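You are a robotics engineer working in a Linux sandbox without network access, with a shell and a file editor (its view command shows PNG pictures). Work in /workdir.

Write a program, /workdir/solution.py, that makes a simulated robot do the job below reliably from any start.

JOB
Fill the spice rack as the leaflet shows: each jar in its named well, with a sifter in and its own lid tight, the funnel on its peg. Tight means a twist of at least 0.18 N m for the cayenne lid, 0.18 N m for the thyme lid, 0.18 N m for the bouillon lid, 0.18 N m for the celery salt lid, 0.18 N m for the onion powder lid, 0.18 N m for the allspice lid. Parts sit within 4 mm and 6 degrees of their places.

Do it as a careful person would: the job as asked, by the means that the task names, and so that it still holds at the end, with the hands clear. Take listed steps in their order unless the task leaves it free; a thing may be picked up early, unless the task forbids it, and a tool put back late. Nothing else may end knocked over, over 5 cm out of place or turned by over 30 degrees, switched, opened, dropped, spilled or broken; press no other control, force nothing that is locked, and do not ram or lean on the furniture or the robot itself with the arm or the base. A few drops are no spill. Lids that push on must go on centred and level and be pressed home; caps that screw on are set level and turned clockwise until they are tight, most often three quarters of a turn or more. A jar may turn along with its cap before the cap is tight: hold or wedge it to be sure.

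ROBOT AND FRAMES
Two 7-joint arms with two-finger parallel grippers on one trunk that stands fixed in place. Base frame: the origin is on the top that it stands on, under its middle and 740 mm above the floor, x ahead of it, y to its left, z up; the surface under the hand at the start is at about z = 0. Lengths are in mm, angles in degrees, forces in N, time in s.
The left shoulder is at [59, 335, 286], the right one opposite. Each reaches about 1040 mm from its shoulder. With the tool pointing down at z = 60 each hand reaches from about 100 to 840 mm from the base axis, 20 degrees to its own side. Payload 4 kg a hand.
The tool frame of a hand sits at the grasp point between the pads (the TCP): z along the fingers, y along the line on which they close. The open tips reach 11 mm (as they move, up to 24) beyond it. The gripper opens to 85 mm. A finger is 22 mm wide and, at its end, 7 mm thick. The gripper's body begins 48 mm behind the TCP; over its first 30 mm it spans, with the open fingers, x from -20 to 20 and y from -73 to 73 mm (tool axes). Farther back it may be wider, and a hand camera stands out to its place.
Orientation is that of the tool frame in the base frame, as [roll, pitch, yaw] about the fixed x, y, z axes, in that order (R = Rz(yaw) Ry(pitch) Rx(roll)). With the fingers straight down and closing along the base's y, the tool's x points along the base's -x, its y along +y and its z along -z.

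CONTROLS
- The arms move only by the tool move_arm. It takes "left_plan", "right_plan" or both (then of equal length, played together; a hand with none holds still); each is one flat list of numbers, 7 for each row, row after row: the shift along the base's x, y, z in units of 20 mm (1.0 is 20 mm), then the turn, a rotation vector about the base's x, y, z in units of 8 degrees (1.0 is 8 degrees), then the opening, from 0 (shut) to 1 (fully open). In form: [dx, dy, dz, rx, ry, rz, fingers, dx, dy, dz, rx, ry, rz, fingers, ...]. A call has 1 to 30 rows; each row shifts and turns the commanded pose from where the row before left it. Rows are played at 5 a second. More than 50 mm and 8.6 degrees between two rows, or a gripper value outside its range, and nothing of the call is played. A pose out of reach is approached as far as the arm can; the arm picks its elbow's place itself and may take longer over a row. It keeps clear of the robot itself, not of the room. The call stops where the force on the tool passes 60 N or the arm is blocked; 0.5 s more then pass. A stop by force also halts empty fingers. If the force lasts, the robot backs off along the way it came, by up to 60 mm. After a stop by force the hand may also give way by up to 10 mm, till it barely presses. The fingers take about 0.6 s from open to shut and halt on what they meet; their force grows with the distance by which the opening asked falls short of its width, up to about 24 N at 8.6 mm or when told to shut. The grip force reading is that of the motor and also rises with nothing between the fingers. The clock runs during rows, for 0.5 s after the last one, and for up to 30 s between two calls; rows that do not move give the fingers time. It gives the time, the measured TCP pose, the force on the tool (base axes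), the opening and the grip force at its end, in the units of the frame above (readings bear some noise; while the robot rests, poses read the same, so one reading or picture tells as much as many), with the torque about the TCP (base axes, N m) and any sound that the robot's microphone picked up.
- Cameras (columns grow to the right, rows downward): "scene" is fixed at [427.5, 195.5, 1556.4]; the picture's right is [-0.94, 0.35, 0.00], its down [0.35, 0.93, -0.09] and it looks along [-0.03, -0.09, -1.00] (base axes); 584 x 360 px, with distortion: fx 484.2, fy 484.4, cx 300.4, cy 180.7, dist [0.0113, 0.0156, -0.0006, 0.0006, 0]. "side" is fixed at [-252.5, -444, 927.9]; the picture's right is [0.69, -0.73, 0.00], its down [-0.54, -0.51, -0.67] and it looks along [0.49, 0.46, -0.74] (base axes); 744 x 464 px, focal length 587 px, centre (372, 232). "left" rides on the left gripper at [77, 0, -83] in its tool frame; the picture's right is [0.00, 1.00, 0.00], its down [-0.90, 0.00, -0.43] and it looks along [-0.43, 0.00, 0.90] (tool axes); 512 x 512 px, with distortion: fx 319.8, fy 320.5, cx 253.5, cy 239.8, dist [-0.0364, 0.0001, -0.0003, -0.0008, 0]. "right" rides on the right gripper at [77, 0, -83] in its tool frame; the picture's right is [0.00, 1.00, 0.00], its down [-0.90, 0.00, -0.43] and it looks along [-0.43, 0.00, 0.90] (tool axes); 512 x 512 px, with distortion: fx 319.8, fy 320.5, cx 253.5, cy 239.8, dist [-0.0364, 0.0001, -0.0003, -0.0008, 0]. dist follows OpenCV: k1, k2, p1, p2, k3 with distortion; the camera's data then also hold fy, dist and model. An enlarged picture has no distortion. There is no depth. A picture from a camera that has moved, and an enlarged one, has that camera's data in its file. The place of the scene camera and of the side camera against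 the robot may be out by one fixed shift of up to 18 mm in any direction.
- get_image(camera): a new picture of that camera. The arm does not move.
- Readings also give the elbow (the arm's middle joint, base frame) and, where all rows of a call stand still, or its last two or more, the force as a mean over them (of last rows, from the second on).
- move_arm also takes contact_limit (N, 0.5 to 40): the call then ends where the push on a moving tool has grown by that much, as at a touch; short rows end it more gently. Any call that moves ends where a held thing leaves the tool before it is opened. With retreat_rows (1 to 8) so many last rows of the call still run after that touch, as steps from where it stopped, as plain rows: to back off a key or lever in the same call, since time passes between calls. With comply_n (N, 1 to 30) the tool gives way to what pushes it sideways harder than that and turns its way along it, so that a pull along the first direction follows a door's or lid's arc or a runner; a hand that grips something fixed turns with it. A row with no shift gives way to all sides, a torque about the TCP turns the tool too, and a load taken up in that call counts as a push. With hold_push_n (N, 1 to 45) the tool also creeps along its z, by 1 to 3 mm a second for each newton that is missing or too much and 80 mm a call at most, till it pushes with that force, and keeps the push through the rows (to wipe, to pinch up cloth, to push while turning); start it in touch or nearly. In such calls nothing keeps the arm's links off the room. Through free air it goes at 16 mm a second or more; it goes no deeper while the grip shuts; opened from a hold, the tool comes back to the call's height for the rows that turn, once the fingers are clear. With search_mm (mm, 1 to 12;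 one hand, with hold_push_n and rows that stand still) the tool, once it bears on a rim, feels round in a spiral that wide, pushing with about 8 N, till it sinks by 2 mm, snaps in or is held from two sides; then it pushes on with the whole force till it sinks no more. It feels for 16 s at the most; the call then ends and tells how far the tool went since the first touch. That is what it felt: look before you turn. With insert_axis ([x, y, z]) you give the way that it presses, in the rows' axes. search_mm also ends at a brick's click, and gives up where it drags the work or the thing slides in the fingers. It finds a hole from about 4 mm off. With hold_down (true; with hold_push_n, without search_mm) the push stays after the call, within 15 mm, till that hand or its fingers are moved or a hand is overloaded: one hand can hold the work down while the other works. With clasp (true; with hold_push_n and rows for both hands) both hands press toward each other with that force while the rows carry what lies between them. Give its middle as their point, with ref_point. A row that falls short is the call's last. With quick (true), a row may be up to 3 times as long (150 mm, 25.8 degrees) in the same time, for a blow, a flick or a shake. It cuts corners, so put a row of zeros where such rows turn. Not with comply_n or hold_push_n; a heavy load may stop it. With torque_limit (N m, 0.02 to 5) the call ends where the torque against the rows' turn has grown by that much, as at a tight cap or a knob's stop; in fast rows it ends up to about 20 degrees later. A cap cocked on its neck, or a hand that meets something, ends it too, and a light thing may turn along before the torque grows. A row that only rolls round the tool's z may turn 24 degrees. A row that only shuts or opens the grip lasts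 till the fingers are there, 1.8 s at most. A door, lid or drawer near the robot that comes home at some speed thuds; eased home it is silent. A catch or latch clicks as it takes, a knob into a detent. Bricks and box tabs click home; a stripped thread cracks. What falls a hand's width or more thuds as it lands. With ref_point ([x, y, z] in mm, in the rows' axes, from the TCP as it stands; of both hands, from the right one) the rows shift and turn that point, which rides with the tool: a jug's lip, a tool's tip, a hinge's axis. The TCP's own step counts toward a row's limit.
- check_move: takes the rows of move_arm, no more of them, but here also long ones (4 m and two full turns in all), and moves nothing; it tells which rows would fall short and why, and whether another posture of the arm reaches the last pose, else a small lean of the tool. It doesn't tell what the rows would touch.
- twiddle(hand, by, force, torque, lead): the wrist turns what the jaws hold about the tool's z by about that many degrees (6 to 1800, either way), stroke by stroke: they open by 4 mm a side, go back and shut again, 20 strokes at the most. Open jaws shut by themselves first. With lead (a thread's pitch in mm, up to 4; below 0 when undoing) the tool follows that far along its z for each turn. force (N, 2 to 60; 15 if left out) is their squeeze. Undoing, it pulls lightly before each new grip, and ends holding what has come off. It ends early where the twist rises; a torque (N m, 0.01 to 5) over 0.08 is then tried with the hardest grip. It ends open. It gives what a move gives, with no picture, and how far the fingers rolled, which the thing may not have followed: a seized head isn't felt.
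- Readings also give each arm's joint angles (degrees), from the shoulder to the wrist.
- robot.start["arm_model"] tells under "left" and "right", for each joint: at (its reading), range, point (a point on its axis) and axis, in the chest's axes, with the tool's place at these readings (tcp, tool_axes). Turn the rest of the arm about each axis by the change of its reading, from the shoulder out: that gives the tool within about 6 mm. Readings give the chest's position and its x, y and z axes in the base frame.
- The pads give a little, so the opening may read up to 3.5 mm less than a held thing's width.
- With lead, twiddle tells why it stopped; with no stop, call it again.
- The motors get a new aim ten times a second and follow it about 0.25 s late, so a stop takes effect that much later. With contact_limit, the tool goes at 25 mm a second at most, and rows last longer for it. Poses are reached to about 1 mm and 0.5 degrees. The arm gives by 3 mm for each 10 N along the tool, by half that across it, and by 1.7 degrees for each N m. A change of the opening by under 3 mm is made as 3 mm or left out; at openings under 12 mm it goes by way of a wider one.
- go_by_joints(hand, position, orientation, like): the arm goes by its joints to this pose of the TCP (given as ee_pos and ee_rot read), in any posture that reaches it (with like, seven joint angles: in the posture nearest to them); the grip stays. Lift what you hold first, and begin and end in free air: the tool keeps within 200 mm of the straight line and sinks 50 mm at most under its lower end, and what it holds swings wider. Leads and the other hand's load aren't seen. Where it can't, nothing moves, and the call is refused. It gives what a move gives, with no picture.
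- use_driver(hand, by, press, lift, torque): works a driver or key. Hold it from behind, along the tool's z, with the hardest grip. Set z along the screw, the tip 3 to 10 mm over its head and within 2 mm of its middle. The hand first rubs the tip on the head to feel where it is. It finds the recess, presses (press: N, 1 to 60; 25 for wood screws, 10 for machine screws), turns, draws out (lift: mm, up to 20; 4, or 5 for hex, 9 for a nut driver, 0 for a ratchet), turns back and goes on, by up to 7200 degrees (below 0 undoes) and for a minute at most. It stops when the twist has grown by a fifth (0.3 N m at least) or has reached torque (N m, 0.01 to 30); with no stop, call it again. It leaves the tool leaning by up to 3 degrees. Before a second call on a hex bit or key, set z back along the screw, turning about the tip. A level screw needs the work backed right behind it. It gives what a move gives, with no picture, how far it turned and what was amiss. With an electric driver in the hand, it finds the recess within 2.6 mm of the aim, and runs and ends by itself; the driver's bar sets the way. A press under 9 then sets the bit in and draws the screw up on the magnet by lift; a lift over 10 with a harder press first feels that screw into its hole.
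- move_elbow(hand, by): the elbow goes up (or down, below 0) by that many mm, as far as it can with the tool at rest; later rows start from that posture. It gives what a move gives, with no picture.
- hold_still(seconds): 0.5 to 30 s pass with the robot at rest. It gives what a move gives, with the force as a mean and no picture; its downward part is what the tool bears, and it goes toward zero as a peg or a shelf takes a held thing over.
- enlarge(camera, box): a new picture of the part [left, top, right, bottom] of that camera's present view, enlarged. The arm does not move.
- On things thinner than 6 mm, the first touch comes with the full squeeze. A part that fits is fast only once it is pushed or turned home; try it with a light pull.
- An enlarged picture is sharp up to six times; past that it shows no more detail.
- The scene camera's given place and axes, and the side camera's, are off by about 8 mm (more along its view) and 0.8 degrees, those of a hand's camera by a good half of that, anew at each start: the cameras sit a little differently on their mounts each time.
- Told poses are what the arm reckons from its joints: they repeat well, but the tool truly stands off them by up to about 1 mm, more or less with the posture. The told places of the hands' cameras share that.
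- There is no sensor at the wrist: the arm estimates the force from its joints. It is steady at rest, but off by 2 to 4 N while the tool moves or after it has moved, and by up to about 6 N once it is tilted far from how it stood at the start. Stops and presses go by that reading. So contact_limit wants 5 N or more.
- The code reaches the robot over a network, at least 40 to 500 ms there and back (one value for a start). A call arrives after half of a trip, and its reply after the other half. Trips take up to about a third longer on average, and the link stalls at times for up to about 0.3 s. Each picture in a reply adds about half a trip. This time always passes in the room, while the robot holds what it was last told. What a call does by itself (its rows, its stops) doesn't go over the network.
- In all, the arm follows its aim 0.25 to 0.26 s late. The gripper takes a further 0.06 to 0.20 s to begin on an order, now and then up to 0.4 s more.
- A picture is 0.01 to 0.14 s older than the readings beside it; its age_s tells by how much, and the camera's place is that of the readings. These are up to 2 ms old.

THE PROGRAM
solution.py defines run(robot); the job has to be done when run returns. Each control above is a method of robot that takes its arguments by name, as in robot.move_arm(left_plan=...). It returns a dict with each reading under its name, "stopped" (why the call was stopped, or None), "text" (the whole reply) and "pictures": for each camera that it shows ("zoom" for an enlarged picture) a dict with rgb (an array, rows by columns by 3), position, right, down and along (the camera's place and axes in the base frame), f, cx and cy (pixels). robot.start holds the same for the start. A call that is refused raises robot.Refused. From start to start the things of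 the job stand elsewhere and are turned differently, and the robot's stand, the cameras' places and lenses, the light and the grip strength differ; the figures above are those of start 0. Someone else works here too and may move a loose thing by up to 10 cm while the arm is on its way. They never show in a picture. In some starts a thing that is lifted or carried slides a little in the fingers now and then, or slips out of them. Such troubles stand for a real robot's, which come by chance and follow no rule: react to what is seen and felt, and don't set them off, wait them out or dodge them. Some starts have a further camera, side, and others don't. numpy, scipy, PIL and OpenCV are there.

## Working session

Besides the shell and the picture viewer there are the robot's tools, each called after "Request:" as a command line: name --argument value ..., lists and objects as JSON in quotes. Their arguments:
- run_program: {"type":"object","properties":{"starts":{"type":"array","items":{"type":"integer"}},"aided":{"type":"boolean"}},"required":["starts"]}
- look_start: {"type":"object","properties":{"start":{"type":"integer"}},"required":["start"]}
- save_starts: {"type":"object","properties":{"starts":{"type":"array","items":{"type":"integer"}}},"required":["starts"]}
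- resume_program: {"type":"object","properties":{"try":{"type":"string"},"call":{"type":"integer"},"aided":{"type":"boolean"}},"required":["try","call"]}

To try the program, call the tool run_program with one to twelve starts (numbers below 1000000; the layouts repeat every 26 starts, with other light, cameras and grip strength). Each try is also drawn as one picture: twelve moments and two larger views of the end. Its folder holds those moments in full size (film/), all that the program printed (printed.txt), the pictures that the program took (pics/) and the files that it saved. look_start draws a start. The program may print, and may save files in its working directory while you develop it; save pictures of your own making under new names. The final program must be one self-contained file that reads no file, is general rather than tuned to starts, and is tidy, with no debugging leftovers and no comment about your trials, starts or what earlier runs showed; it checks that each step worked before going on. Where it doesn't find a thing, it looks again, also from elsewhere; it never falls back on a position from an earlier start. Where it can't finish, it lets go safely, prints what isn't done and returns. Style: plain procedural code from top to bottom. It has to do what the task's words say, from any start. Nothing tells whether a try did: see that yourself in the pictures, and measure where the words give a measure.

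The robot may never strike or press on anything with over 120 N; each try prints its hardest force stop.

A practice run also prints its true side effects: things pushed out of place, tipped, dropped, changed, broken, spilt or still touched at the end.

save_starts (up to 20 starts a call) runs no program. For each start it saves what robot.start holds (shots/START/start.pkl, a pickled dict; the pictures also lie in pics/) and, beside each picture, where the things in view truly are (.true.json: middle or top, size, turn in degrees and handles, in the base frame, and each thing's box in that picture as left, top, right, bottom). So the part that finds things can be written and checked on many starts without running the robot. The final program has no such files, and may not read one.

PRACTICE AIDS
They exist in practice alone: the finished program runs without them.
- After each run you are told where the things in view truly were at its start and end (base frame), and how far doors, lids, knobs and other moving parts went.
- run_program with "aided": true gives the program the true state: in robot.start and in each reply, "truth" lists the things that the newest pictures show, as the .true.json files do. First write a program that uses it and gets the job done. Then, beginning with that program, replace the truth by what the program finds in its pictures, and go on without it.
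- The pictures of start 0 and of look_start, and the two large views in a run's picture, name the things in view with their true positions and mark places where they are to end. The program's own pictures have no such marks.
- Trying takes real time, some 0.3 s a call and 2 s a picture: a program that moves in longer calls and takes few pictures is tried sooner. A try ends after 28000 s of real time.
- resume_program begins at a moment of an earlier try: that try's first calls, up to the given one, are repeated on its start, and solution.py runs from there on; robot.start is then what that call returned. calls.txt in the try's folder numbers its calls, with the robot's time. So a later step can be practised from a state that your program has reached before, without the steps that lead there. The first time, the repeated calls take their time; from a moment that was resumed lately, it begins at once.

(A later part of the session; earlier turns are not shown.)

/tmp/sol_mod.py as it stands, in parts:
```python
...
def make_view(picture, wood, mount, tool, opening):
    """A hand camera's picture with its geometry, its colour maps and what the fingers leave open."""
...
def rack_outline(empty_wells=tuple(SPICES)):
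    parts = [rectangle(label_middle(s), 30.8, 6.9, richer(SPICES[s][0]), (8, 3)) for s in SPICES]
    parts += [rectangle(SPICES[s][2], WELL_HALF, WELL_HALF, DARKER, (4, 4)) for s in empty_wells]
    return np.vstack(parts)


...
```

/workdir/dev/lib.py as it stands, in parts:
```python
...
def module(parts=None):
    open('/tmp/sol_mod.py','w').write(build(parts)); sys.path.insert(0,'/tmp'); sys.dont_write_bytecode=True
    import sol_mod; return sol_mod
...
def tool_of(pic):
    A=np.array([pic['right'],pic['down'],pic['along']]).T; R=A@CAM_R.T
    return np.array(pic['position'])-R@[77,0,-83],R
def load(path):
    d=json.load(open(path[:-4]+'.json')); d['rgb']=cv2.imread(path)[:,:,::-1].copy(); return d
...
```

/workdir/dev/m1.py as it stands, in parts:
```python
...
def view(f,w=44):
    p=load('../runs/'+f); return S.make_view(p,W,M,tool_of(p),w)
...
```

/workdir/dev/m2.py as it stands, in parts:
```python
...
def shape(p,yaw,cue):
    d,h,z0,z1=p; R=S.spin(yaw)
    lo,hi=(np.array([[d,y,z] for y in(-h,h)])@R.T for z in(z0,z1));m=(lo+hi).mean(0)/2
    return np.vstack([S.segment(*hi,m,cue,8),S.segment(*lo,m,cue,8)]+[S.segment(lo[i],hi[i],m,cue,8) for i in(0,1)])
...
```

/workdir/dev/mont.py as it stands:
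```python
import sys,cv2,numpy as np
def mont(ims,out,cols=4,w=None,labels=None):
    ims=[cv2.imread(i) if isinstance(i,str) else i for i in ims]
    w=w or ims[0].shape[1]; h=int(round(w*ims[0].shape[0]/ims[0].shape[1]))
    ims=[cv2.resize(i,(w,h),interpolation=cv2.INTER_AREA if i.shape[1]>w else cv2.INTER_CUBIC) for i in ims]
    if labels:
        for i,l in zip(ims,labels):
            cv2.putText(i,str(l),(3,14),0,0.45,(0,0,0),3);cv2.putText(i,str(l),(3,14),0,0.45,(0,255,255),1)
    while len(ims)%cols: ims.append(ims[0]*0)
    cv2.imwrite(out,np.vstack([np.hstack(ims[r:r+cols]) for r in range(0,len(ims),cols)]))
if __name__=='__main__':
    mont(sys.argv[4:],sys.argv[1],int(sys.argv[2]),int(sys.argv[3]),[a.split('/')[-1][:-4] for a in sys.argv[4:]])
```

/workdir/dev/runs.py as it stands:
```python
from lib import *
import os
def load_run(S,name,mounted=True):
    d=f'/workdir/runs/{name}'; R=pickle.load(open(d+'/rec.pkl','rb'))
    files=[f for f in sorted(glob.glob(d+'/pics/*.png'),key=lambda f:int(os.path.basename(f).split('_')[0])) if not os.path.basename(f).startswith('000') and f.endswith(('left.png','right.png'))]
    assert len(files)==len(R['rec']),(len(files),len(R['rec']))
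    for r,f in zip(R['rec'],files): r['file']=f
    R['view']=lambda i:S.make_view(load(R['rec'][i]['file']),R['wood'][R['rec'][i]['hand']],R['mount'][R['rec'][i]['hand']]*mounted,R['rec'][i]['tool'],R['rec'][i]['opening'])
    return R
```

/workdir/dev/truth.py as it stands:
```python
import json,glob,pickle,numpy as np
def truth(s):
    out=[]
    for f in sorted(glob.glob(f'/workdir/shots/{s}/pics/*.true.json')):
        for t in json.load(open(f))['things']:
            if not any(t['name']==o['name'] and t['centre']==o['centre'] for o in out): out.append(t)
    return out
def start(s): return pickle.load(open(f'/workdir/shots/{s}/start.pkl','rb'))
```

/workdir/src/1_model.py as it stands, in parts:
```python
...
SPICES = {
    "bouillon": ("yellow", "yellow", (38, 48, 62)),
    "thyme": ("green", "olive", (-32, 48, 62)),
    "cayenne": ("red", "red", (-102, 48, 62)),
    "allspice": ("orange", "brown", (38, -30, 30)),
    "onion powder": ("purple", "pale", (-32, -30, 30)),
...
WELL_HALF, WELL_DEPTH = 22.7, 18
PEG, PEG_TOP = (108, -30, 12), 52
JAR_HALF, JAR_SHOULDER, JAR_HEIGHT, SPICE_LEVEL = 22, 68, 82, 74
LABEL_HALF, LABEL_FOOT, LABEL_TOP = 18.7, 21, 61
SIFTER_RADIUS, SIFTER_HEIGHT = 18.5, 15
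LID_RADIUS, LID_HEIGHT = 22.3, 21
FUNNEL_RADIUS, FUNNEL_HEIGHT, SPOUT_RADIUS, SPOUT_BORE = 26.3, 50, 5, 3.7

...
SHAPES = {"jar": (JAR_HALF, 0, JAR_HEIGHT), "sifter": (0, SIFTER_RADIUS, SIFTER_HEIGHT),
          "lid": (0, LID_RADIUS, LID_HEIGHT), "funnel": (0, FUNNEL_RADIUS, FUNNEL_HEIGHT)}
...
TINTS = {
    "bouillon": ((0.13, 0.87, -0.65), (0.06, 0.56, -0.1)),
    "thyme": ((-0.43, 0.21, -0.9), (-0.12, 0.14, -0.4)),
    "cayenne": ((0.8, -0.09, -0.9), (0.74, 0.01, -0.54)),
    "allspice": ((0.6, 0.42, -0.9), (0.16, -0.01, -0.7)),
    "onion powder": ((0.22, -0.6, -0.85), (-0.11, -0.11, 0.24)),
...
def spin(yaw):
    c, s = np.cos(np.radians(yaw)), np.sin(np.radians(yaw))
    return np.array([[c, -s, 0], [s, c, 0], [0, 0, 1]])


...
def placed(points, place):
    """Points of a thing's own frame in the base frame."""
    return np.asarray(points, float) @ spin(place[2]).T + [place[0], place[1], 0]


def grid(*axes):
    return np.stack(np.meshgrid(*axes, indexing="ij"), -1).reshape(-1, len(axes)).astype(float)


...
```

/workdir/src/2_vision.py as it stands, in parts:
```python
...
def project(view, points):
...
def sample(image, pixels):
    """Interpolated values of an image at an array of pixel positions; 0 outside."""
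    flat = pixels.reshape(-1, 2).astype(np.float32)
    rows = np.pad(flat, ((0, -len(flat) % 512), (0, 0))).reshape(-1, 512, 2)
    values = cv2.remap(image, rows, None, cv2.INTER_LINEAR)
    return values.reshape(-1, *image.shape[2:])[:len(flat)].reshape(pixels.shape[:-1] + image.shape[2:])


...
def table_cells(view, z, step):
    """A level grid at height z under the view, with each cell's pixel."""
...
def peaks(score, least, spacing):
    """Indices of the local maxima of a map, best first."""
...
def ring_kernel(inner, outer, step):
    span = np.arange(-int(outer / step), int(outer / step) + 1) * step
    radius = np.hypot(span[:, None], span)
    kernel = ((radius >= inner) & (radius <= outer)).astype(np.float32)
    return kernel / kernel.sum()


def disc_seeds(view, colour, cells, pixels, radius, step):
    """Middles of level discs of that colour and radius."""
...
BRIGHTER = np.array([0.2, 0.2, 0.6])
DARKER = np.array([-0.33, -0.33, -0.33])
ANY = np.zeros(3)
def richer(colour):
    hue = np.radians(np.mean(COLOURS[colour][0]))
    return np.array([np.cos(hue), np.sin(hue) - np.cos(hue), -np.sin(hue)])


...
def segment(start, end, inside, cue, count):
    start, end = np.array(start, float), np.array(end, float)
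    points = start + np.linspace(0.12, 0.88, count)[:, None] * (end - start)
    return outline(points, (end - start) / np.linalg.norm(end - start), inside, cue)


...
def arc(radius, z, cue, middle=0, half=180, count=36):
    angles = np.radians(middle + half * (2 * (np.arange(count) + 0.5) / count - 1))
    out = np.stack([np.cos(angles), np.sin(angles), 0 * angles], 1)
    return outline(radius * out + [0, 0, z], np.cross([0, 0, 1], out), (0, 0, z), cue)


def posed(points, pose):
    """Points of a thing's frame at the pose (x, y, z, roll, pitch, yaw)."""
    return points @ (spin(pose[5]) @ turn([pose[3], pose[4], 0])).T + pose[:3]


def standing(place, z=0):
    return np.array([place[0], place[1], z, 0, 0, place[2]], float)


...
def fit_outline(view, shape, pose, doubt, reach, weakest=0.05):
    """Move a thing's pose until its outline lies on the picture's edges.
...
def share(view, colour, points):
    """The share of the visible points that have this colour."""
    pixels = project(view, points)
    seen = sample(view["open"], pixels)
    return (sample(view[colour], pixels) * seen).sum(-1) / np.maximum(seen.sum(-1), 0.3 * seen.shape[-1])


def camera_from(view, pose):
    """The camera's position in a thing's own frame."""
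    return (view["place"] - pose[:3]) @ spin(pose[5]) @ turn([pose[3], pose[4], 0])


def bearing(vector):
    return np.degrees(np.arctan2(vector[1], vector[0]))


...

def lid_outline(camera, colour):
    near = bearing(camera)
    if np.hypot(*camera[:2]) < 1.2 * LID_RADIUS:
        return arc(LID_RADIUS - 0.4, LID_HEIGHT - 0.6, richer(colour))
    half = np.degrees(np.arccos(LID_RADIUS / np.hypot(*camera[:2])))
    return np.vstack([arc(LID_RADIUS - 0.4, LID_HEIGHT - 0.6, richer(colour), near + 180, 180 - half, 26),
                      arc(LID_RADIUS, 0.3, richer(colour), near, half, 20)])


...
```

```bash
cd /workdir; cp -r src src_bak1; python3 - <<'E'
import re
p='src/2_vision.py'; s=open(p).read()
a=s.index('def lid_outline(camera, colour):')
new='''def peg_outline():
    plate = [(76, -80, 12), (140, -80, 12), (140, 80, 12), (76, 80, 12)]
    return np.vstack([segment(plate[i], plate[i + 1], PEG, ANY, count) for i, count in enumerate((6, 14, 6))]
                     + [moved(arc(PEG_RADIUS, 0, DARKER, count=16), PEG)])


def lid_outline(camera, colour):
    near = bearing(camera)
    if np.hypot(*camera[:2]) < 1.2 * LID_RADIUS:
        return arc(LID_RADIUS - 0.4, LID_HEIGHT - 0.6, richer(colour))
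    half = np.degrees(np.arccos(LID_RADIUS / np.hypot(*camera[:2])))
    return np.vstack([arc(LID_RADIUS - 0.4, LID_HEIGHT - 0.6, richer(colour), near + 180, 180 - half, 26),
                      arc(LID_RADIUS, 0.3, richer(colour), near, half, 20)])


def sifter_outline(camera):
    near = bearing(camera)
    return np.vstack([arc(SIFTER_RADIUS, SIFTER_HEIGHT, BRIGHTER, near + 180, 115, 30),
                      arc(SIFTER_RADIUS, SIFTER_HEIGHT, BRIGHTER, near, 65, 10)])


def hole_middles():
    return np.vstack([(0, 0, SIFTER_HEIGHT), arc(HOLE_RING, SIFTER_HEIGHT, ANY, count=8)[:, 0]])


def holes_outline():
    return np.vstack([moved(arc(HOLE_RADIUS, 0, DARKER, count=8), middle) for middle in hole_middles()])


def funnel_outline():
    return np.vstack([arc(FUNNEL_RADIUS, 1, ANY), arc(SPOUT_BORE, FUNNEL_HEIGHT, DARKER, count=12)])


def faces_toward(camera):
    """Yaws of the jar's four faces, each with how squarely the camera sees its outside."""
    views = [(yaw, (camera - [0, 0, 41]) @ spin(yaw) - [JAR_HALF, 0, 0]) for yaw in (0, 90, 180, 270)]
    return [(yaw, ray[0] / np.linalg.norm(ray)) for yaw, ray in views]


def jar_outline(camera):
    """The labels' edges: all of those that face the camera, and the tops of the others through the glass."""
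    parts = []
    for yaw, facing in faces_toward(camera):
        low, high = (np.array([[LABEL_FACE, y, z] for y in (-LABEL_HALF, LABEL_HALF)]) @ spin(yaw).T
                     for z in (LABEL_FOOT, LABEL_TOP))
        middle = (low + high).mean(0) / 2
        parts.append(segment(*high, middle, ANY, 12 if facing > 0.1 else 8))
        if facing > 0.1:
            parts += [segment(*low, middle, ANY, 8)] + [segment(low[i], high[i], middle, ANY, 7) for i in (0, 1)]
    return np.vstack(parts)


def jar_patches(spice, camera):
    """A jar as convex patches of one tint each, in the order in which they hide each other."""
    label, filling = np.array(TINTS[spice])
    sheet = grid([LABEL_FACE], [-LABEL_HALF, LABEL_HALF], [LABEL_FOOT, LABEL_TOP])
    sheets = [(sheet @ spin(yaw).T, facing > 0) for yaw, facing in faces_toward(camera)]
    return ([(grid([-21, 21], [-21, 21], [0, 66]), (-0.02, -0.02, -0.2))]
            + [(points, (-0.05, -0.05, -1.1)) for points, outside in sheets if not outside]
            + [(grid([-18, 18], [-18, 18], [4, 63]), filling * 0.55 - (0, 0, 0.65)),
               (grid([-18, 18], [-18, 18], [63]), filling * 0.7 - (0.03, 0.05, 0.2)),
               (arc(15.5, SPICE_LEVEL, ANY, count=12)[:, 0], filling)]
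            + [(points, label) for points, outside in sheets if outside])


def match_jar(view, spice, place, yaws, search):
    """Match a painted jar to the picture near a place: the best pose and its likeness, about 1 if true."""
    camera, best = view["place"], (standing((*place[:2], yaws[0])), 0.0)

    def flat(points):
        return camera[:2] + (points - camera)[:, :2] * (camera[2] - SPICE_LEVEL) / (camera[2] - points[:, 2:])

    bounds = flat(placed(grid([-31, 31], [-31, 31], [0, SPICE_LEVEL]), (*place[:2], 0)))
    corner, size, search = bounds.min(0) - 6, (np.ptp(bounds, axis=0) / 2).astype(int) + 6, int(search / 2)
    cells = grid(*(corner[i] + 0.5 + 2 * np.arange(-search, size[i] + search) for i in (0, 1)), [SPICE_LEVEL])
    pixels = project(view, cells.reshape(*size + 2 * search, 3))
    seen, log = sample(view["open"], pixels), np.log(sample(view["rgb"], pixels) + 12)
    if seen.mean() < 0.2:
        return best
    weight = np.float32([1, 1, 0.5])
    tints = np.dstack([log[..., 0] - log[..., 1] - 0.17, log[..., 1] - log[..., 2] - 0.33,
                       log.mean(2) - np.percentile(log.mean(2)[seen > 0.5], 60)]) * weight * seen[..., None]
    for yaw in yaws:
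        pose, canvas = standing((*place[:2], yaw)), np.zeros((*2 * size, 4), np.float32)
        for points, tint in jar_patches(spice, camera_from(view, pose)):
            hull = cv2.convexHull((16 * (flat(posed(points, pose)) - corner)[:, ::-1]).astype(np.int32))
            cv2.fillConvexPoly(canvas, hull, (*np.multiply(tint, weight).tolist(), 1), shift=4)
        canvas = cv2.resize(canvas, None, fx=0.5, fy=0.5, interpolation=cv2.INTER_AREA)
        painted, counts = cv2.GaussianBlur(canvas[..., :3], (0, 0), 0.6), cv2.dilate(canvas[..., 3], np.ones((5, 5)))
        common, of_picture, of_paint = (cv2.matchTemplate(image, template, cv2.TM_CCORR) for image, template in (
            (tints, painted), ((tints ** 2).sum(2), counts), (seen, (painted ** 2).sum(2))))
        likeness = 2.2 * common / (of_picture + np.maximum(of_paint, 0.7 * (painted ** 2).sum()))
        cell = np.unravel_index(likeness.argmax(), likeness.shape)
        if likeness[cell] > best[1]:
            best = (pose + [*2 * (np.array(cell) - search), 0, 0, 0, 0], float(likeness[cell]))
    return best


def brightness(view, points):
    return np.log(sample(view["rgb"], project(view, points)).mean(-1) + 12)


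def match_holes(view, pose, reach):
    """Shift and turn a sifter's pose until its nine holes lie on dark spots; also gives their contrast."""
    span = np.arange(-reach, reach + 0.1, 0.8)
    shifts, best = grid(span, span, [0]), (pose, 0.0)
    between = np.vstack([arc(radius, SIFTER_HEIGHT, ANY, count=8)[:, 0] for radius in (4.6, 14)])
    for yaw in range(0, 45, 6):
        dark, light = (brightness(view, posed(shifts[:, None] + points @ spin(yaw).T, pose))
                       for points in (hole_middles(), between))
        contrast = np.percentile(light, 25, axis=1) - (dark.mean(1) + np.percentile(dark, 75, axis=1)) / 2
        i = contrast.argmax()
        if contrast[i] > best[1]:
            best = (np.array([*posed(shifts[i], pose), *pose[3:5] @ spin(yaw)[:2, :2], pose[5] + yaw]), contrast[i])
    return best


def measure(view, kind, spice, pose, doubt, reach):
    """A thing's pose from its edges, starting at a pose near it, and the share of them that fit."""
    camera = camera_from(view, pose)
    if kind == "jar":
        return fit_outline(view, jar_outline(camera), pose, doubt, reach)
    if kind == "lid":
        return fit_outline(view, lid_outline(camera, SPICES[spice][0]), pose, doubt, reach, 0.08)
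    if kind == "funnel":
        return fit_outline(view, funnel_outline(), pose, doubt, reach, 0.035)
    if np.linalg.norm(camera) < 260:
        turned, contrast = match_holes(view, pose, reach)
        if contrast > 0.2:
            return fit_outline(view, holes_outline(), turned, (*doubt[:3], *[max(doubt[3:5])] * 2, 5), 0.8)
    return fit_outline(view, sifter_outline(camera), pose, doubt, reach)


def funnel_contrast(view, pose):
    """The share of a funnel's rim that is darker than the table beside it, if its bore is darker still."""
    inside, outside = (brightness(view, posed(arc(radius, z, ANY)[:, 0], pose)) for radius, z in ((21, 4), (32, 0)))
    bore = brightness(view, posed(np.array([[0, 0, FUNNEL_HEIGHT]]), pose))[0]
    return np.mean(inside < outside - 0.06) * (bore < np.median(inside) - 0.15)


def funnel_seeds(view, cells, pixels, step):
    """Dark dots of the size of the spout's bore, each over a dim disc."""
    patch = np.log(sample(view["rgb"][..., 2].copy(), pixels) + 12)
    dot = cv2.morphologyEx(patch, cv2.MORPH_CLOSE, (ring_kernel(0, 6.5, step) > 0).astype(np.uint8)) - patch
    dot = cv2.filter2D(dot * (sample(view["open"], pixels) > 0.9), -1, ring_kernel(0, 2.5, step))
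    score = dot - 4 * cv2.filter2D(dot, -1, ring_kernel(7, 20, step))
    seeds = [cells[cell][:2] for cell in peaks(score, 0.15, int(10 / step))[:60]]
    return [seed for seed in seeds if funnel_contrast(view, standing((*seed, 0))) > 0.5]


def recognise(view, kind, spice, place, yaws):
    """The pose of a thing that stands on the table near a place, and how sure that is, about 1 at best."""
    if kind == "jar":
        return match_jar(view, spice, place, yaws, 22)
    pose, fit = measure(view, kind, spice, standing((*place[:2], 0)), (8, 8, 0, 0, 0, 0), 3 if kind == "funnel" else 6)
    _, radius, height = SHAPES[kind]
    if kind == "funnel":
        likeness = funnel_contrast(view, pose)
    else:
        likeness = share(view, SPICES[spice][0] if spice else "white", posed(arc(0.82 * radius, height, ANY)[:, 0], pose))
    return pose, fit * min(likeness / 0.75, 1)


def find_things(view):
    """All that looks like one of the loose things in this view, each with its score."""
    step = 2.0
    high, low = (table_cells(view, z, step) for z in (SPICE_LEVEL, 16))
    seeds = {("sifter", None): disc_seeds(view, "white", *low, SIFTER_RADIUS, step),
             ("funnel", None): funnel_seeds(view, *table_cells(view, FUNNEL_HEIGHT, step), step)}
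    for spice, (colour, filling, _) in SPICES.items():
        seeds["jar", spice] = disc_seeds(view, filling, *high, 17, step)
        seeds["lid", spice] = disc_seeds(view, colour, *low, LID_RADIUS, step)
    found = []
    for (kind, spice), places in seeds.items():
        for place in places:
            pose, score = recognise(view, kind, spice, place, np.arange(0, 90, 9))
            if score > 0.55:
                found.append({"kind": kind, "spice": spice, "pose": pose, "score": score, "camera": view["place"]})
    return found
'''
s=s[:a]+new
s=s.replace('''def posed(points, pose):''','''def moved(shape, shift):
    return shape + np.outer([1, 0, 1, 0], shift)


def posed(points, pose):''')
open(p,'w').write(s)
p='src/1_model.py'; s=open(p).read()
s=s.replace('PEG, PEG_TOP = (108, -30, 12), 52','PEG, PEG_RADIUS, PEG_TOP = (108, -30, 12), 6.5, 52')
s=s.replace('JAR_HALF, JAR_SHOULDER, JAR_HEIGHT, SPICE_LEVEL = 22, 68, 82, 74','JAR_HALF, JAR_HEIGHT, SPICE_LEVEL = 22, 82, 74')
s=s.replace('LABEL_HALF, LABEL_FOOT, LABEL_TOP = 18.7, 21, 61','LABEL_FACE, LABEL_HALF, LABEL_FOOT, LABEL_TOP = 22.2, 18.6, 21, 61')
s=s.replace('SIFTER_RADIUS, SIFTER_HEIGHT = 18.5, 15','SIFTER_RADIUS, SIFTER_HEIGHT, HOLE_RING, HOLE_RADIUS = 18.5, 15, 9.2, 2.1')
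s=s.replace('FUNNEL_RADIUS, FUNNEL_HEIGHT, SPOUT_RADIUS, SPOUT_BORE = 26.3, 50, 5, 3.7','FUNNEL_RADIUS, FUNNEL_HEIGHT, SPOUT_BORE = 26.3, 50, 3.7')
open(p,'w').write(s)
E
cat dev/m2.py dev/m3.py dev/meas.py | head -90; cat runs/013_start25/printed.txt | head -30
```

```text
from runs import *
from truth import truth
from mont import mont
from scipy.optimize import least_squares
S=module([1,2]);np.set_printoptions(precision=2,suppress=True,linewidth=200)
obs=[];crops=[]
def shape(p,yaw,cue):
    d,h,z0,z1=p; R=S.spin(yaw)
    lo,hi=(np.array([[d,y,z] for y in(-h,h)])@R.T for z in(z0,z1));m=(lo+hi).mean(0)/2
    return np.vstack([S.segment(*hi,m,cue,8),S.segment(*lo,m,cue,8)]+[S.segment(lo[i],hi[i],m,cue,8) for i in(0,1)])
p0=np.array([22,18.5,22,62.])
for s in (0,6,20,25,1,4):
    R=load_run(S,f'018_start{s}')
    for i in range(len(R['rec'])):
        v=R['view'](i)
        for t in truth(s):
            if not t['name'].endswith('jar'): continue
            sp=t['name'][:-4];pose=S.standing((*t['centre'][:2],t['yaw']));cam=S.camera_from(v,pose)
            if S.in_sight(v,S.placed(S.grid([-22,22],[-22,22],[0,82]),pose[[0,1,5]])).all():
                c=S.project(v,pose[:3]+[0,0,50]);k=int(48*320/((pose[:3]+[0,0,50]-v['place'])@v['axes'][:,2])*1.3)
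                im=cv2.getRectSubPix(np.clip(v['rgb'],0,255).astype(np.uint8)[:,:,::-1].copy(),(2*k,2*k),tuple(map(float,c)));crops.append((sp,im))
                for yaw,f in S.faces_toward(cam):
                    if f>.3 and np.linalg.norm(cam)<480 and sp not in('cayenne','bouillon'):
                        e=S.find_edges(v,shape(p0,yaw,S.richer(S.SPICES[sp][0])),pose,2.0);obs.append((dict(place=v['place'],axes=v['axes'],focal=v['focal'],centre=v['centre'],dist=v['dist']),yaw,pose,e))
print(len(obs),len(crops))
f=lambda p:np.concatenate([S.edge_misses(v,shape(p,yaw,S.ANY),pose,e)[e[2]>.12] for v,yaw,pose,e in obs])
r=least_squares(f,p0,loss='cauchy',f_scale=.5);print(r.x,np.median(abs(r.fun)))
rng=np.random.default_rng(0);ims=[]
for sp in S.SPICES:
    c=[im for a,im in crops if a==sp];ims+=[c[i] for i in rng.choice(len(c),12,False)]
mont(ims,'../v/a.png',12,125)
from runs import *
from truth import truth
S=module([1,2]);np.set_printoptions(precision=2,suppress=True,linewidth=200)
D={}
for s in (0,6,20,25,1,4):
    R=load_run(S,f'018_start{s}')
    for i in range(len(R['rec'])):
        v=R['view'](i)
        for t in truth(s):
            if not t['name'].endswith('jar'): continue
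            sp=t['name'][:-4];pose=S.standing((*t['centre'][:2],t['yaw']));cam=S.camera_from(v,pose)
            if not S.in_sight(v,S.placed(S.grid([-22,22],[-22,22],[0,82]),pose[[0,1,5]])).all(): continue
            col=lambda P:np.median(np.log(S.sample(v['rgb'],S.project(v,S.posed(P,pose)))+12),0)
            w=col(S.arc(55,0,S.ANY,S.bearing(cam),90)[:,0])
            def add(k,P):
                c=col(P);D.setdefault((sp,k),[]).append([c[0]-c[1],c[1]-c[2],c.mean()-w.mean()])
            add('top',S.disc_points(12,74));add('wood',S.arc(55,0,S.ANY,S.bearing(cam),90)[:,0])
            near=np.sign(cam[:2])
            add('shoulder',np.array([[15*near[0],15*near[1],63]]))
            for yaw,f in S.faces_toward(cam):
                if f>.35:
                    add('label',S.grid([22],[-14,-7,0,7,14],[26,36,44,55])@S.spin(yaw).T)
                    add('below',S.grid([22],[-10,0,10],[17])@S.spin(yaw).T)
                if f<-.35: add('back',S.grid([22],[-15,15],[59.5])@S.spin(yaw).T)
for k in sorted(D): print(k,len(D[k]),np.median(D[k],0),np.std(D[k],0))
from cam import *
from mont import mont
m=np.load('m25.npy')
P='../runs/004_start25/pics/'
def plane(pic,o,ex,ey,xs,ys,res,mount,step=10):
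    X,Y=np.meshgrid(np.arange(xs[0],xs[1],res),np.arange(ys[1],ys[0],-res))
    W=np.array(o,float)+X[...,None]*np.array(ex)+Y[...,None]*np.array(ey)
    uv=project(pic,W,mount).astype(np.float32)
    im=cv2.remap(pic['rgb'],uv[...,0],uv[...,1],cv2.INTER_CUBIC)[:,:,::-1].copy()
    for x in range(xs[0],xs[1],step):
        for y in range(ys[0],ys[1],step): cv2.drawMarker(im,(int((x-xs[0])/res),int((ys[1]-y)/res)),(255,255,0),cv2.MARKER_CROSS,7)
        cv2.putText(im,str(x),(int((x-xs[0])/res),im.shape[0]-3),0,.4,(255,0,0))
    for y in range(ys[0],ys[1],step): cv2.putText(im,str(y),(0,int((ys[1]-y)/res)),0,.4,(255,0,0))
    return im
def ax(a): c,s=np.cos(np.radians(a)),np.sin(np.radians(a)); return np.array([c,s,0]),np.array([-s,c,0])
if __name__=='__main__':
  o=[]
  for n,c,a in (('031',(170,184),10),('038',(457,142),116)):
    ex,ey=ax(a);pic=load(P+n+'_zoom.png');c=np.array([*c,0.])
    o.append(plane(pic,c+22*ex,ey,[0,0,1],(-40,40),(-10,90),.16,m[0]))
    o.append(plane(pic,c,ey,[0,0,1],(-40,40),(10,110),.16,m[0]))
  for n,c,a in (('027',(170,184),10),('042',(430,232),42)):
    ex,ey=ax(a);pic=load(P+n+'_zoom.png');c=np.array([*c,0.])
    for z in (66,76): o.append(plane(pic,c+[0,0,z],ey,-ex,(-40,40),(-50,50),.16,m[0]))
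  mont(o,'../v/a.png',4,440)
push5 t 69.9 [406.2  52.  150.    5.9   0.1] F [-0.9 -0.4  5. ] M [ 0.11 -0.01  0.08] w 36.7 38.8 None
push10 t 71.9 [406.4  52.3 149.9   6.    0.1] F [-1.8 -1.4  9.9] M [0.12 0.03 0.1 ] w 36.7 38.7 None
push20 t 74.0 [406.7  52.4 149.8   6.    0.3] F [-2.7 -4.1 20.1] M [0.08 0.07 0.12] w 36.7 39.0 None
push30 t 76.0 [407.2  52.5 149.5   5.9   0.4] F [-5.8 -7.  30. ] M [-0.09  0.05  0.06] w 36.7 39.3 None
t: 76.0
left_ee_pos: [140.3, 619.6, 400.4]
left_ee_rot: [179.8, 0.0, 75.4]
left_ft_force: [3.3, 1.2, 0.0]
left_mean force: [3.24, 1.18, -0.02]
left_moment: [-0.44, 0.44, -0.07]
left_grip_width: 85.1
left_grip_force: 0.0
left_joint angles: [-37.6, -3.4, 35.0, 92.1, 1.8, 90.6, -2.9]
left_elbow: [39.0, 321.9, 705.9]
right_ee_pos: [407.2, 52.5, 149.5]
right_ee_rot: [-179.8, -0.4, 5.9]
right_ft_force: [-5.8, -7.0, 30.0]
right_mean force: [-5.21, -6.73, 28.79]
right_moment: [-0.09, 0.05, 0.06]
right_grip_width: 36.7
right_grip_force: 39.3
right_joint angles: [52.8, 36.1, 8.4, 86.2, -5.7, 57.7, -37.1]
right_elbow: [215.0, -135.1, 624.9]
right joints allow a turn about the tool's z of: [180.0, -260.0]
chest position: [-0.0, 0.3, 285.9]
chest axes: [[1.0, 0.0, 0.0004], [0.0, 1.0, 0.0001], [-0.0004, -0.0001, 1.0]]
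hardest press of base, trunk or arm so far: 43 N
stops so far: 1
open t 77.7 [407.2  52.5 149.4   5.9   0.4] F [-0.5 -0.3 -1. ] M [ 0.07 -0.08  0.02] w 48.1 0.0 
stopped in row 1 (right hand): the force on the tool changed by as much as was asked; the commanded pose now lies on the row's line, as far along as the tool got
```

```bash
cd /workdir; cat runs/011_start25/printed.txt | cut -c1-150 | head -20; cat runs/012_start25/printed.txt | cut -c1-150| head -20; grep -v '^left\|^right\|^chest' runs/013_start25/printed.txt | cut -c1-150| tail -14;  grep -v '^left\|^right\|^chest' runs/017_start25/printed.txt | cut -c1-150| tail -14
cat > dev/t2.py <<'E'
from runs import *
from mont import mont
S=module([1,2,3]);np.set_printoptions(precision=2,suppress=True,linewidth=200)
from sol_mod import *
R=load_run(S,'018_start25');print(R['mount'],R['rack'],R['wood'])
for r,n in (('011','013'),('011','017'),('011','019'),('011','023'),('011','026'),('012','030'),('012','034'),('012','043'),('012','047'),('012','051'),('012','055'),('013','065'),('013','075'),('013','079'),('013','084'),('013','089'),('013','092'),('017','097'),('017','107'),('017','112'),('017','117'),('017','121'),('017','129')):
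    pic=load(f'/workdir/runs/{r}_start25/pics/{n}_right.png');p,A=tool_of(pic);print(r,n,p,round(bearing(A[:,1])+90,1),A[:,2])
E
cd dev; python3 t2.py
```

```text
None
None
down t 26.6 [495.4  93.9  72.1 114.9   0. ] F [0.1 0.5 1.6] M [0.   0.08 0.19] w 59.9 0.0 
grip t 28.5 [495.3  94.   72.2 114.9   0. ] F [0.3 1.  1.2] M [0.   0.1  0.21] w 43.9 38.6 
lift t 30.7 [495.3  94.  200.9 115.    0. ] F [ 1.4 -2.9 -1.9] M [0.44 0.16 0.07] w 43.9 38.9 
True
over t 35.6 [405.9  51.6 148.8   5.9  -0.1] F [-0.2  0.7 -1.6] M [-0.01  0.07 -0.05] w 43.9 38.7 [ 51.9  36.1   7.1  86.1  -5.1  58.  -37.5]
stopped in row 2 (right hand): the force on the tool changed by as much as was asked; the commanded pose now lies on the row's line, as far along as t
in t 39.2 [407.2  51.  115.8   6.    0.2] F [ 4.3  0.6 -0.9] M [0.13 0.19 0.17] w 43.9 38.8 
stopped in row 2 (right hand): the force on the tool changed by as much as was asked; the commanded pose now lies on the row's line, as far along as t
open t 40.6 [406.1  51.  116.1   6.    0.2] F [ 1.2 -0.1  0.4] M [0.1  0.08 0.03] w 54.4 0.1 
True
stopped in row 5 (right hand): the arm was blocked (hand on something outside); the commanded pose is now the measured one
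None
None
down t 55.1 [ 520.2 -455.4   31.2   -0.2   -0.1] F [ 0.4 -0.3  0.7] M [-0.03  0.08  0.08] w 50.4 0.1 
grip t 56.5 [ 520.3 -455.4   31.5   -0.1    0. ] F [-0.2 -0.8  0.4] M [ 0.09 -0.09  0.02] w 36.7 38.7 
lift t 58.9 [ 520.1 -456.1  120.7    0.4    0. ] F [-0.2 -1.1  0.4] M [ 0.29  0.06 -0.07] w 36.7 38.6 
True
over t 64.1 [405.3  51.5 167.3   5.9  -0.2] F [ 1.4  1.1 -0.7] M [0.02 0.14 0.08] w 36.7 38.6 [ 52.7  34.9   8.5  84.7  -5.9  60.9 -37. ]
stopped in row 7 (right hand): the force on the tool changed by as much as was asked; the commanded pose now lies on the row's line, as far along as t
in t 67.8 [406.   51.3 149.9   5.9   0. ] F [-0.3  0.3 -0.2] M [-0.06 -0.13  0.1 ] w 36.7 38.5 
stopped in row 1 (right hand): the force on the tool changed by as much as was asked; the commanded pose now lies on the row's line, as far along as t
touch t 82.7 [406.7  51.2 157.8   5.9  -0.2] F [ 0.5 -2.7  0.8] M [ 0.44  0.12 -0.08] w 0.0 29.9 
push10 t 84.7 [406.6  51.8 157.4   5.9   0.1] F [-0.2 -4.5  9.9] M [ 0.41  0.15 -0.07] w 0.0 28.8 None
push25 t 86.8 [406.8  52.2 157.3   5.9   0.2] F [-3.1 -7.2 24.9] M [ 0.33  0.32 -0.05] w 0.0 28.7 None
push45 t 88.8 [407.2  52.4 157.    6.    0.2] F [ -7.6 -12.5  44. ] M [ 0.19  0.45 -0.02] w 0.0 28.8 None
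True
None
down t 98.9 [ 593.5 -419.7   29.9   90.2    0. ] F [-1.1  0.  -0.3] M [ 0.04 -0.21  0.07] w 57.6 0.0 
grip t 101.1 [ 593.6 -419.7   30.5   90.2    0. ] F [-0.4  1.   0. ] M [-0.1  -0.11  0.03] w 44.8 39.0 
lift t 103.5 [ 594.2 -420.2  120.6   89.8    0. ] F [ 1.8 -0.7 -0.7] M [ 0.25  0.21 -0.11] w 44.8 38.8 
True
over t 108.0 [405.8  51.2 171.8   6.3  -0.1] F [-0.1 -1.2  1.6] M [ 0.36 -0.11 -0.05] w 44.8 38.6 [ 58.5  35.1  18.2  84.7 -12.   62.1 -31.6]
stopped in row 4 (right hand): the force on the tool changed by as much as was asked; the commanded pose now lies on the row's line, as far along as t
in t 110.7 [406.6  50.2 163.    5.9   0.1] F [ 1.1 -1.4 -2.2] M [0.35 0.14 0.  ] w 44.8 38.8 
the twist at the wrist rose to the torque asked for
False
True
False
True
None
down t 192.3 [208.6  82.6  60.8  -0.3  -0.1] F [-1.2  0.6  0.4] M [ 0.   -0.07  0.11] w 40.3 0.0 
grip t 193.8 [208.6  82.5  60.8  -0.3  -0.1] F [-1.3  0.4  0.6] M [ 0.02 -0.12  0.08] w 12.8 39.0 
lift t 196.2 [208.1  82.8 150.2   0.2   0.4] F [ 0.8 -1.5 -1.5] M [ 0.33  0.22 -0.14] w 12.8 39.0 
True
over t 199.8 [ 350.  -165.3  120.   -83.9    0. ] F [ 2.1 -1.4  1.8] M [ 0.26  0.27 -0.02] w 12.8 38.5 [  10.    22.5  -24.8  122.2   14.9   38.2 -128
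stopped in row 12 (right hand): the force on the tool changed by as much as was asked; the commanded pose now lies on the row's line, as far along as 
in t 204.1 [ 351.5 -166.    72.6  -83.9    0.1] F [1.4 0.4 1.6] M [-0.04  0.14  0.07] w 12.8 38.9 
{'left': array([ 1.89,  1.07,  3.05,  0.29,  0.14, -0.49]), 'right': array([-0.38,  1.71, -2.99, -0.3 ,  0.67, -0.23])} [369.38 -54.75 275.99] {'left': array([219. , 177.5, 120. ]), 'right': array([224., 190., 132.])}
011 013 [494.34  93.33 120.63] 115.4 [ 0. -0. -1.]
011 017 [495.22  93.33  71.45] 114.9 [ 0. -0. -1.]
011 019 [495.12  93.36 199.56] 115.0 [ 0. -0. -1.]
011 023 [405.33  50.32 147.23] 5.9 [-0.01  0.   -1.  ]
011 026 [406.56  50.64 115.55] 6.0 [-0.  0. -1.]
012 030 [405.58  50.61 175.43] 6.0 [-0.  0. -1.]
012 034 [ 519.73 -456.22   59.14] -0.1 [-0.01 -0.   -1.  ]
012 043 [ 519.68 -455.59   30.9 ] -0.1 [-0.  0. -1.]
012 047 [ 519.42 -456.57  119.66] 0.4 [-0. -0. -1.]
012 051 [404.9   50.97 167.34] 5.9 [-0.01  0.   -1.  ]
012 055 [405.36  51.14 149.39] 5.9 [-0.  0. -1.]
013 065 [405.94  50.93 156.64] 5.9 [ 0.   -0.01 -1.  ]
013 075 [405.73  50.65 175.06] 6.0 [-0.   -0.01 -1.  ]
013 079 [ 593.56 -420.8    69.39] 89.8 [-0. -0. -1.]
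013 084 [ 593.11 -420.61   30.  ] 90.2 [-0. -0. -1.]
013 089 [405.41  50.85 171.31] 6.3 [-0.01  0.   -1.  ]
013 092 [405.93  50.38 162.66] 5.9 [-0.  0. -1.]
017 097 [406.83  51.18 196.26] -40.7 [ 0. -0. -1.]
017 107 [ 349.43 -165.19   94.48] -83.8 [-0. -0. -1.]
017 112 [206.95  82.98  94.92] 0.2 [-0.01  0.   -1.  ]
017 117 [207.96  82.1   60.21] -0.3 [-0.01 -0.   -1.  ]
017 121 [ 349.63 -165.3   119.34] -83.9 [-0.  0. -1.]
017 129 [ 350.26 -165.35  111.96] -84.2 [-0.  0. -1.]
```

```bash
cd /workdir; cat > dev/t2.py <<'E'
from runs import *
from mont import mont
S=module([1,2,3]);np.set_printoptions(precision=2,suppress=True,linewidth=200)
from sol_mod import *
R=load_run(S,'018_start25');rack=R['rack']
ims=[]
def show(v,shape,pose,label):
    c=project(v,posed(shape[:,0],pose));m=(c.max(0)+c.min(0))/2;k=max(np.ptp(c,axis=0).max()*.62,50);sc=400/(2*k)
    M=np.array([[sc,0,200-sc*m[0]],[0,sc,200-sc*m[1]]])
    im=cv2.warpAffine(np.clip(v['rgb'],0,255).astype(np.uint8)[:,:,::-1].copy(),M,(400,400),flags=cv2.INTER_CUBIC)
    for p in (c-m)*sc+200: cv2.circle(im,tuple(int(round(x*8)) for x in p),10,(255,255,0),-1,cv2.LINE_AA,3)
    cv2.putText(im,label,(3,14),0,.5,(255,0,0),1);ims.append(im)
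def shape_of(v,kind,pose):
    c=camera_from(v,pose)
    return {'jar':lambda:jar_outline(c),'lid':lambda:lid_outline(c,'red'),'sifter':lambda:np.vstack([holes_outline(),sifter_outline(c)]),'funnel':funnel_outline}[kind]()
def view(r,n,w):
    pic=load(f'/workdir/runs/{r}_start25/pics/{n}_right.png');p,A=tool_of(pic);p=p+A@[.3,-.6,-.7]
    return make_view(pic,R['wood']['right'],R['mount']['right'],(p,A),w),p,A
for r,n,kind,w,dz in (('011','017','jar',44,72.1),('011','019','jar',44,72.1),('011','023','jar',44,72.1),('011','026','jar',44,72.1),('012','043','sifter',37,31.4),('012','047','sifter',37,31.4),('012','051','sifter',37,31.4),('013','084','lid',45,30.4),('013','089','lid',45,30.4),('017','117','funnel',13,60.8),('017','121','funnel',13,60.8)):
    v,p,A=view(r,n,w);az=bearing(A[:,1])+90
    pose=np.array([*(p+A@[0,0,dz]),0,0,az])
    q,sc=measure(v,kind,'cayenne',pose,(4,4,1,0,3,0),3)
    print(r,n,kind,(q[:3]-p)@A-[0,0,dz],q[3:]-pose[3:],round(sc,2));show(v,shape_of(v,kind,q),q,n)
seat=np.array([*placed((-102,48,44),rack),0,0,rack[2]]);print(seat)
for r,n,kind,w,z in (('012','030','jar',85,0),('012','051','jar',37,0),('013','065','sifter',48,74.5),('013','075','sifter',85,74.5),('013','089','jar',45,0),('017','097','lid',85,71.5)):
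    v,p,A=view(r,n,w)
    q,sc=measure(v,kind,'cayenne',seat+[0,0,z,0,0,0],(3,3,1,0,0,1),3);print(r,n,kind,q-seat-[0,0,z,0,0,0],round(sc,2));show(v,shape_of(v,kind,q),q,n)
for r,n,w in (('011','023',44),('017','107',85),('017','121',13)):
    v,p,A=view(r,n,w);sh=np.vstack([rack_outline(),peg_outline()])
    q,sc=fit_outline(v,sh,standing(rack),(3,3,1,0,0,1),3);print(r,n,'rack',q-standing(rack),round(sc,2));show(v,sh,q,n)
mont(ims,'../v/a.png',5,320)
E
cd dev; python3 t2.py
```

```text
011 017 jar [-0.57  1.56 -1.02] [ 0.   -0.03  0.  ] 0.95
011 019 jar [-0.82  1.47 -0.8 ] [0.   0.07 0.  ] 0.95
011 023 jar [-0.63  1.61 -0.7 ] [0.   0.07 0.  ] 0.95
011 026 jar [-0.41  1.68 -1.07] [ 0.   -0.21  0.  ] 0.95
012 043 sifter [-0.    1.53  0.1 ] [-0.52 -0.12 24.47] 1.0
012 047 sifter [-0.04  1.47  0.13] [-0.68  0.04 24.39] 1.0
012 051 sifter [0.05 1.5  0.06] [-0.48 -0.03 24.42] 1.0
013 084 lid [-1.45  1.37 -0.12] [0.   0.17 0.  ] 1.0
013 089 lid [-1.32  1.34 -0.27] [0.   0.62 0.  ] 0.94
017 117 funnel [-0.27  0.64 -0.06] [0.   0.66 0.  ] 0.54
017 121 funnel [-0.11  1.32 -0.2 ] [0.   1.29 0.  ] 0.8
[406.47  51.7   44.     0.     0.   275.99]
012 030 jar [-0.54 -1.75  0.46  0.    0.    0.07] 1.0
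012 051 jar [-0.41 -1.79  0.27  0.    0.   -0.07] 0.84
013 065 sifter [ 0.43 -0.19 -0.12  0.    0.   24.56] 1.0
013 075 sifter [ 1.48 -0.92 -0.17  0.    0.   21.68] 1.0
013 089 jar [ 0.77 -0.76  0.19  0.    0.    0.08] 0.95
017 097 lid [-0.15 -0.62  0.38  0.    0.   -0.  ] 0.93
011 023 rack [ 0.58 -0.89  0.41  0.    0.   -0.03] 0.56
017 107 rack [ 0.59 -0.58 -0.06  0.    0.   -0.26] 0.68
017 121 rack [ 0.46 -1.06 -0.03  0.    0.   -0.59] 0.31
```

View /workdir/v/a.png

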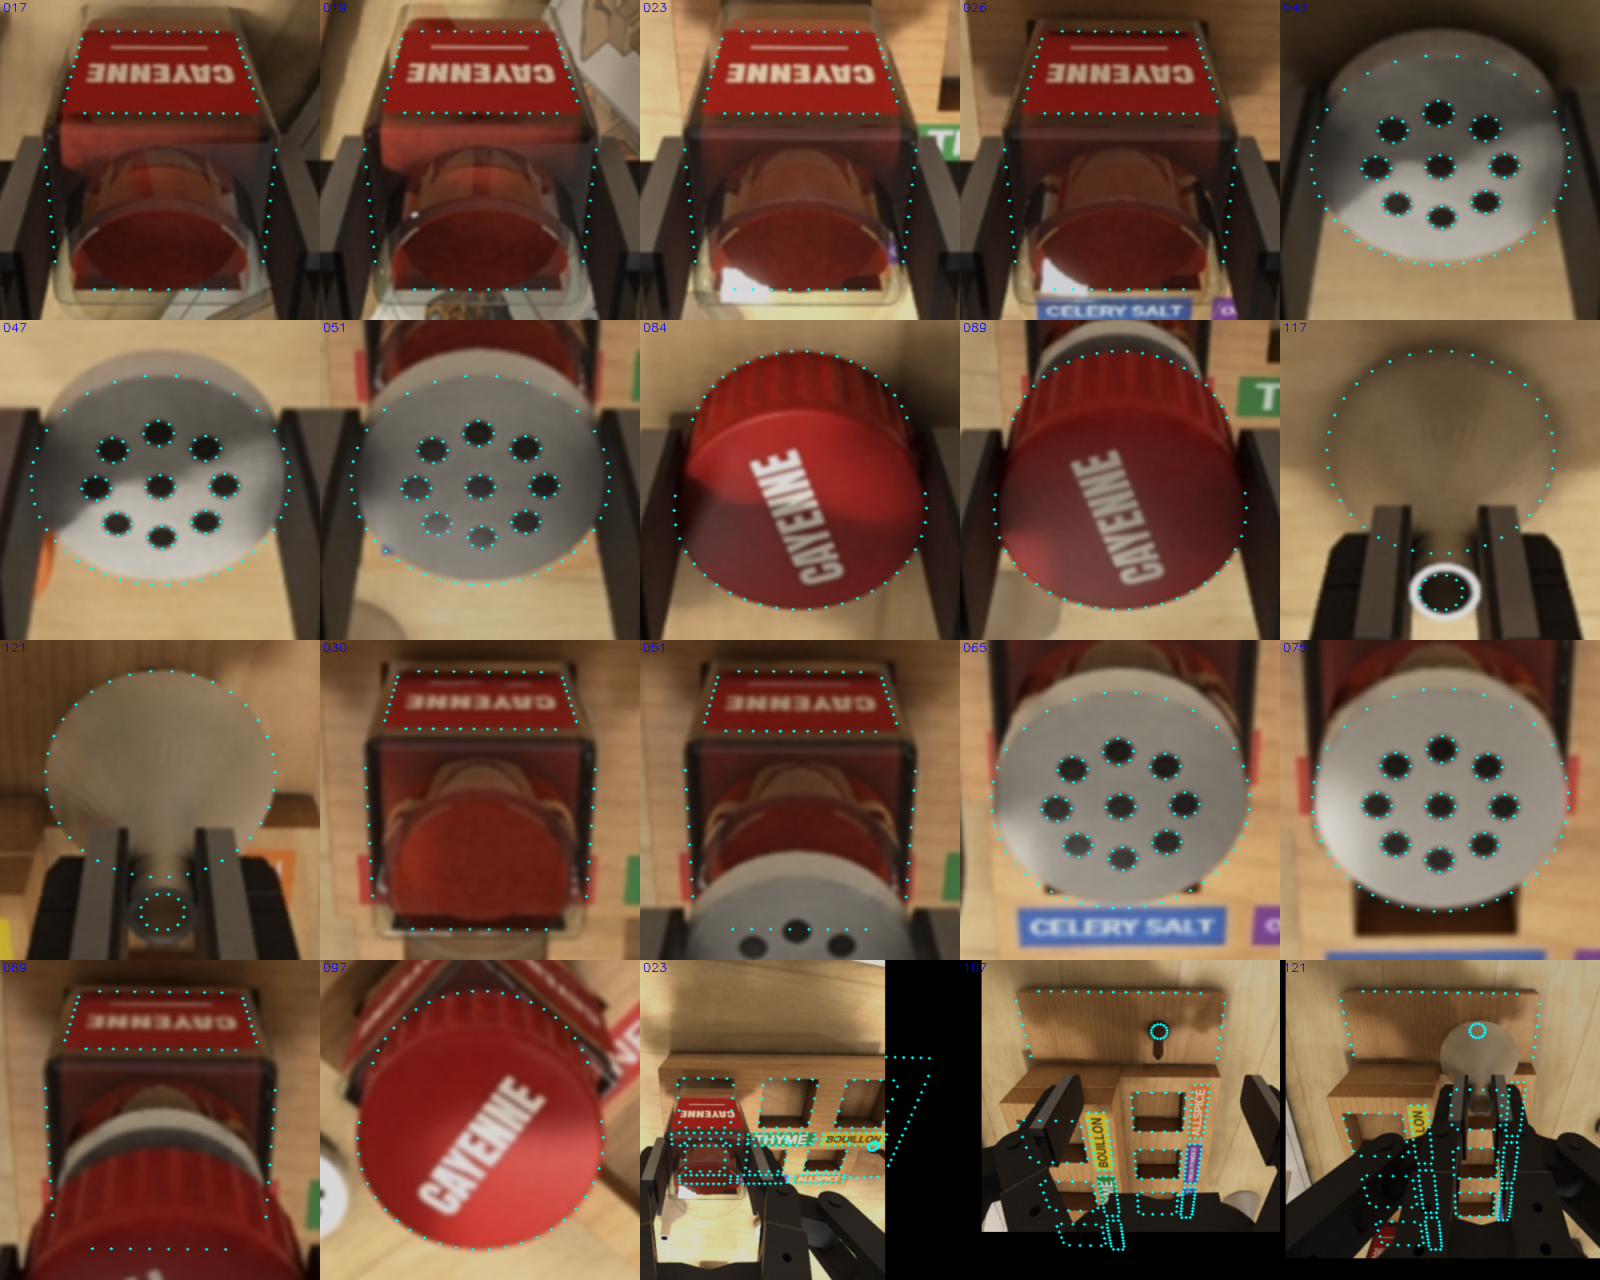

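```bash
cd /workdir; ls src; grep -n "^def " src/2_vision.py | tail -22
```

```text
1_model.py
2_vision.py
3_motion.py
4_look.py
235:def label_middle(spice):
239:def rack_outline(empty_wells=tuple(SPICES)):
245:def label_points(spice):
249:def find_rack(view):
272:def find_leaflet(views, rack):
294:def peg_outline():
300:def lid_outline(camera, colour):
309:def sifter_outline(camera):
315:def hole_middles():
319:def holes_outline():
323:def funnel_outline():
327:def faces_toward(camera):
333:def jar_outline(camera):
346:def jar_patches(spice, camera):
359:def match_jar(view, spice, place, yaws, search):
392:def brightness(view, points):
396:def match_holes(view, pose, reach):
411:def measure(view, kind, spice, pose, doubt, reach):
427:def funnel_contrast(view, pose):
434:def funnel_seeds(view, cells, pixels, step):
444:def recognise(view, kind, spice, place, yaws):
457:def find_things(view):
```

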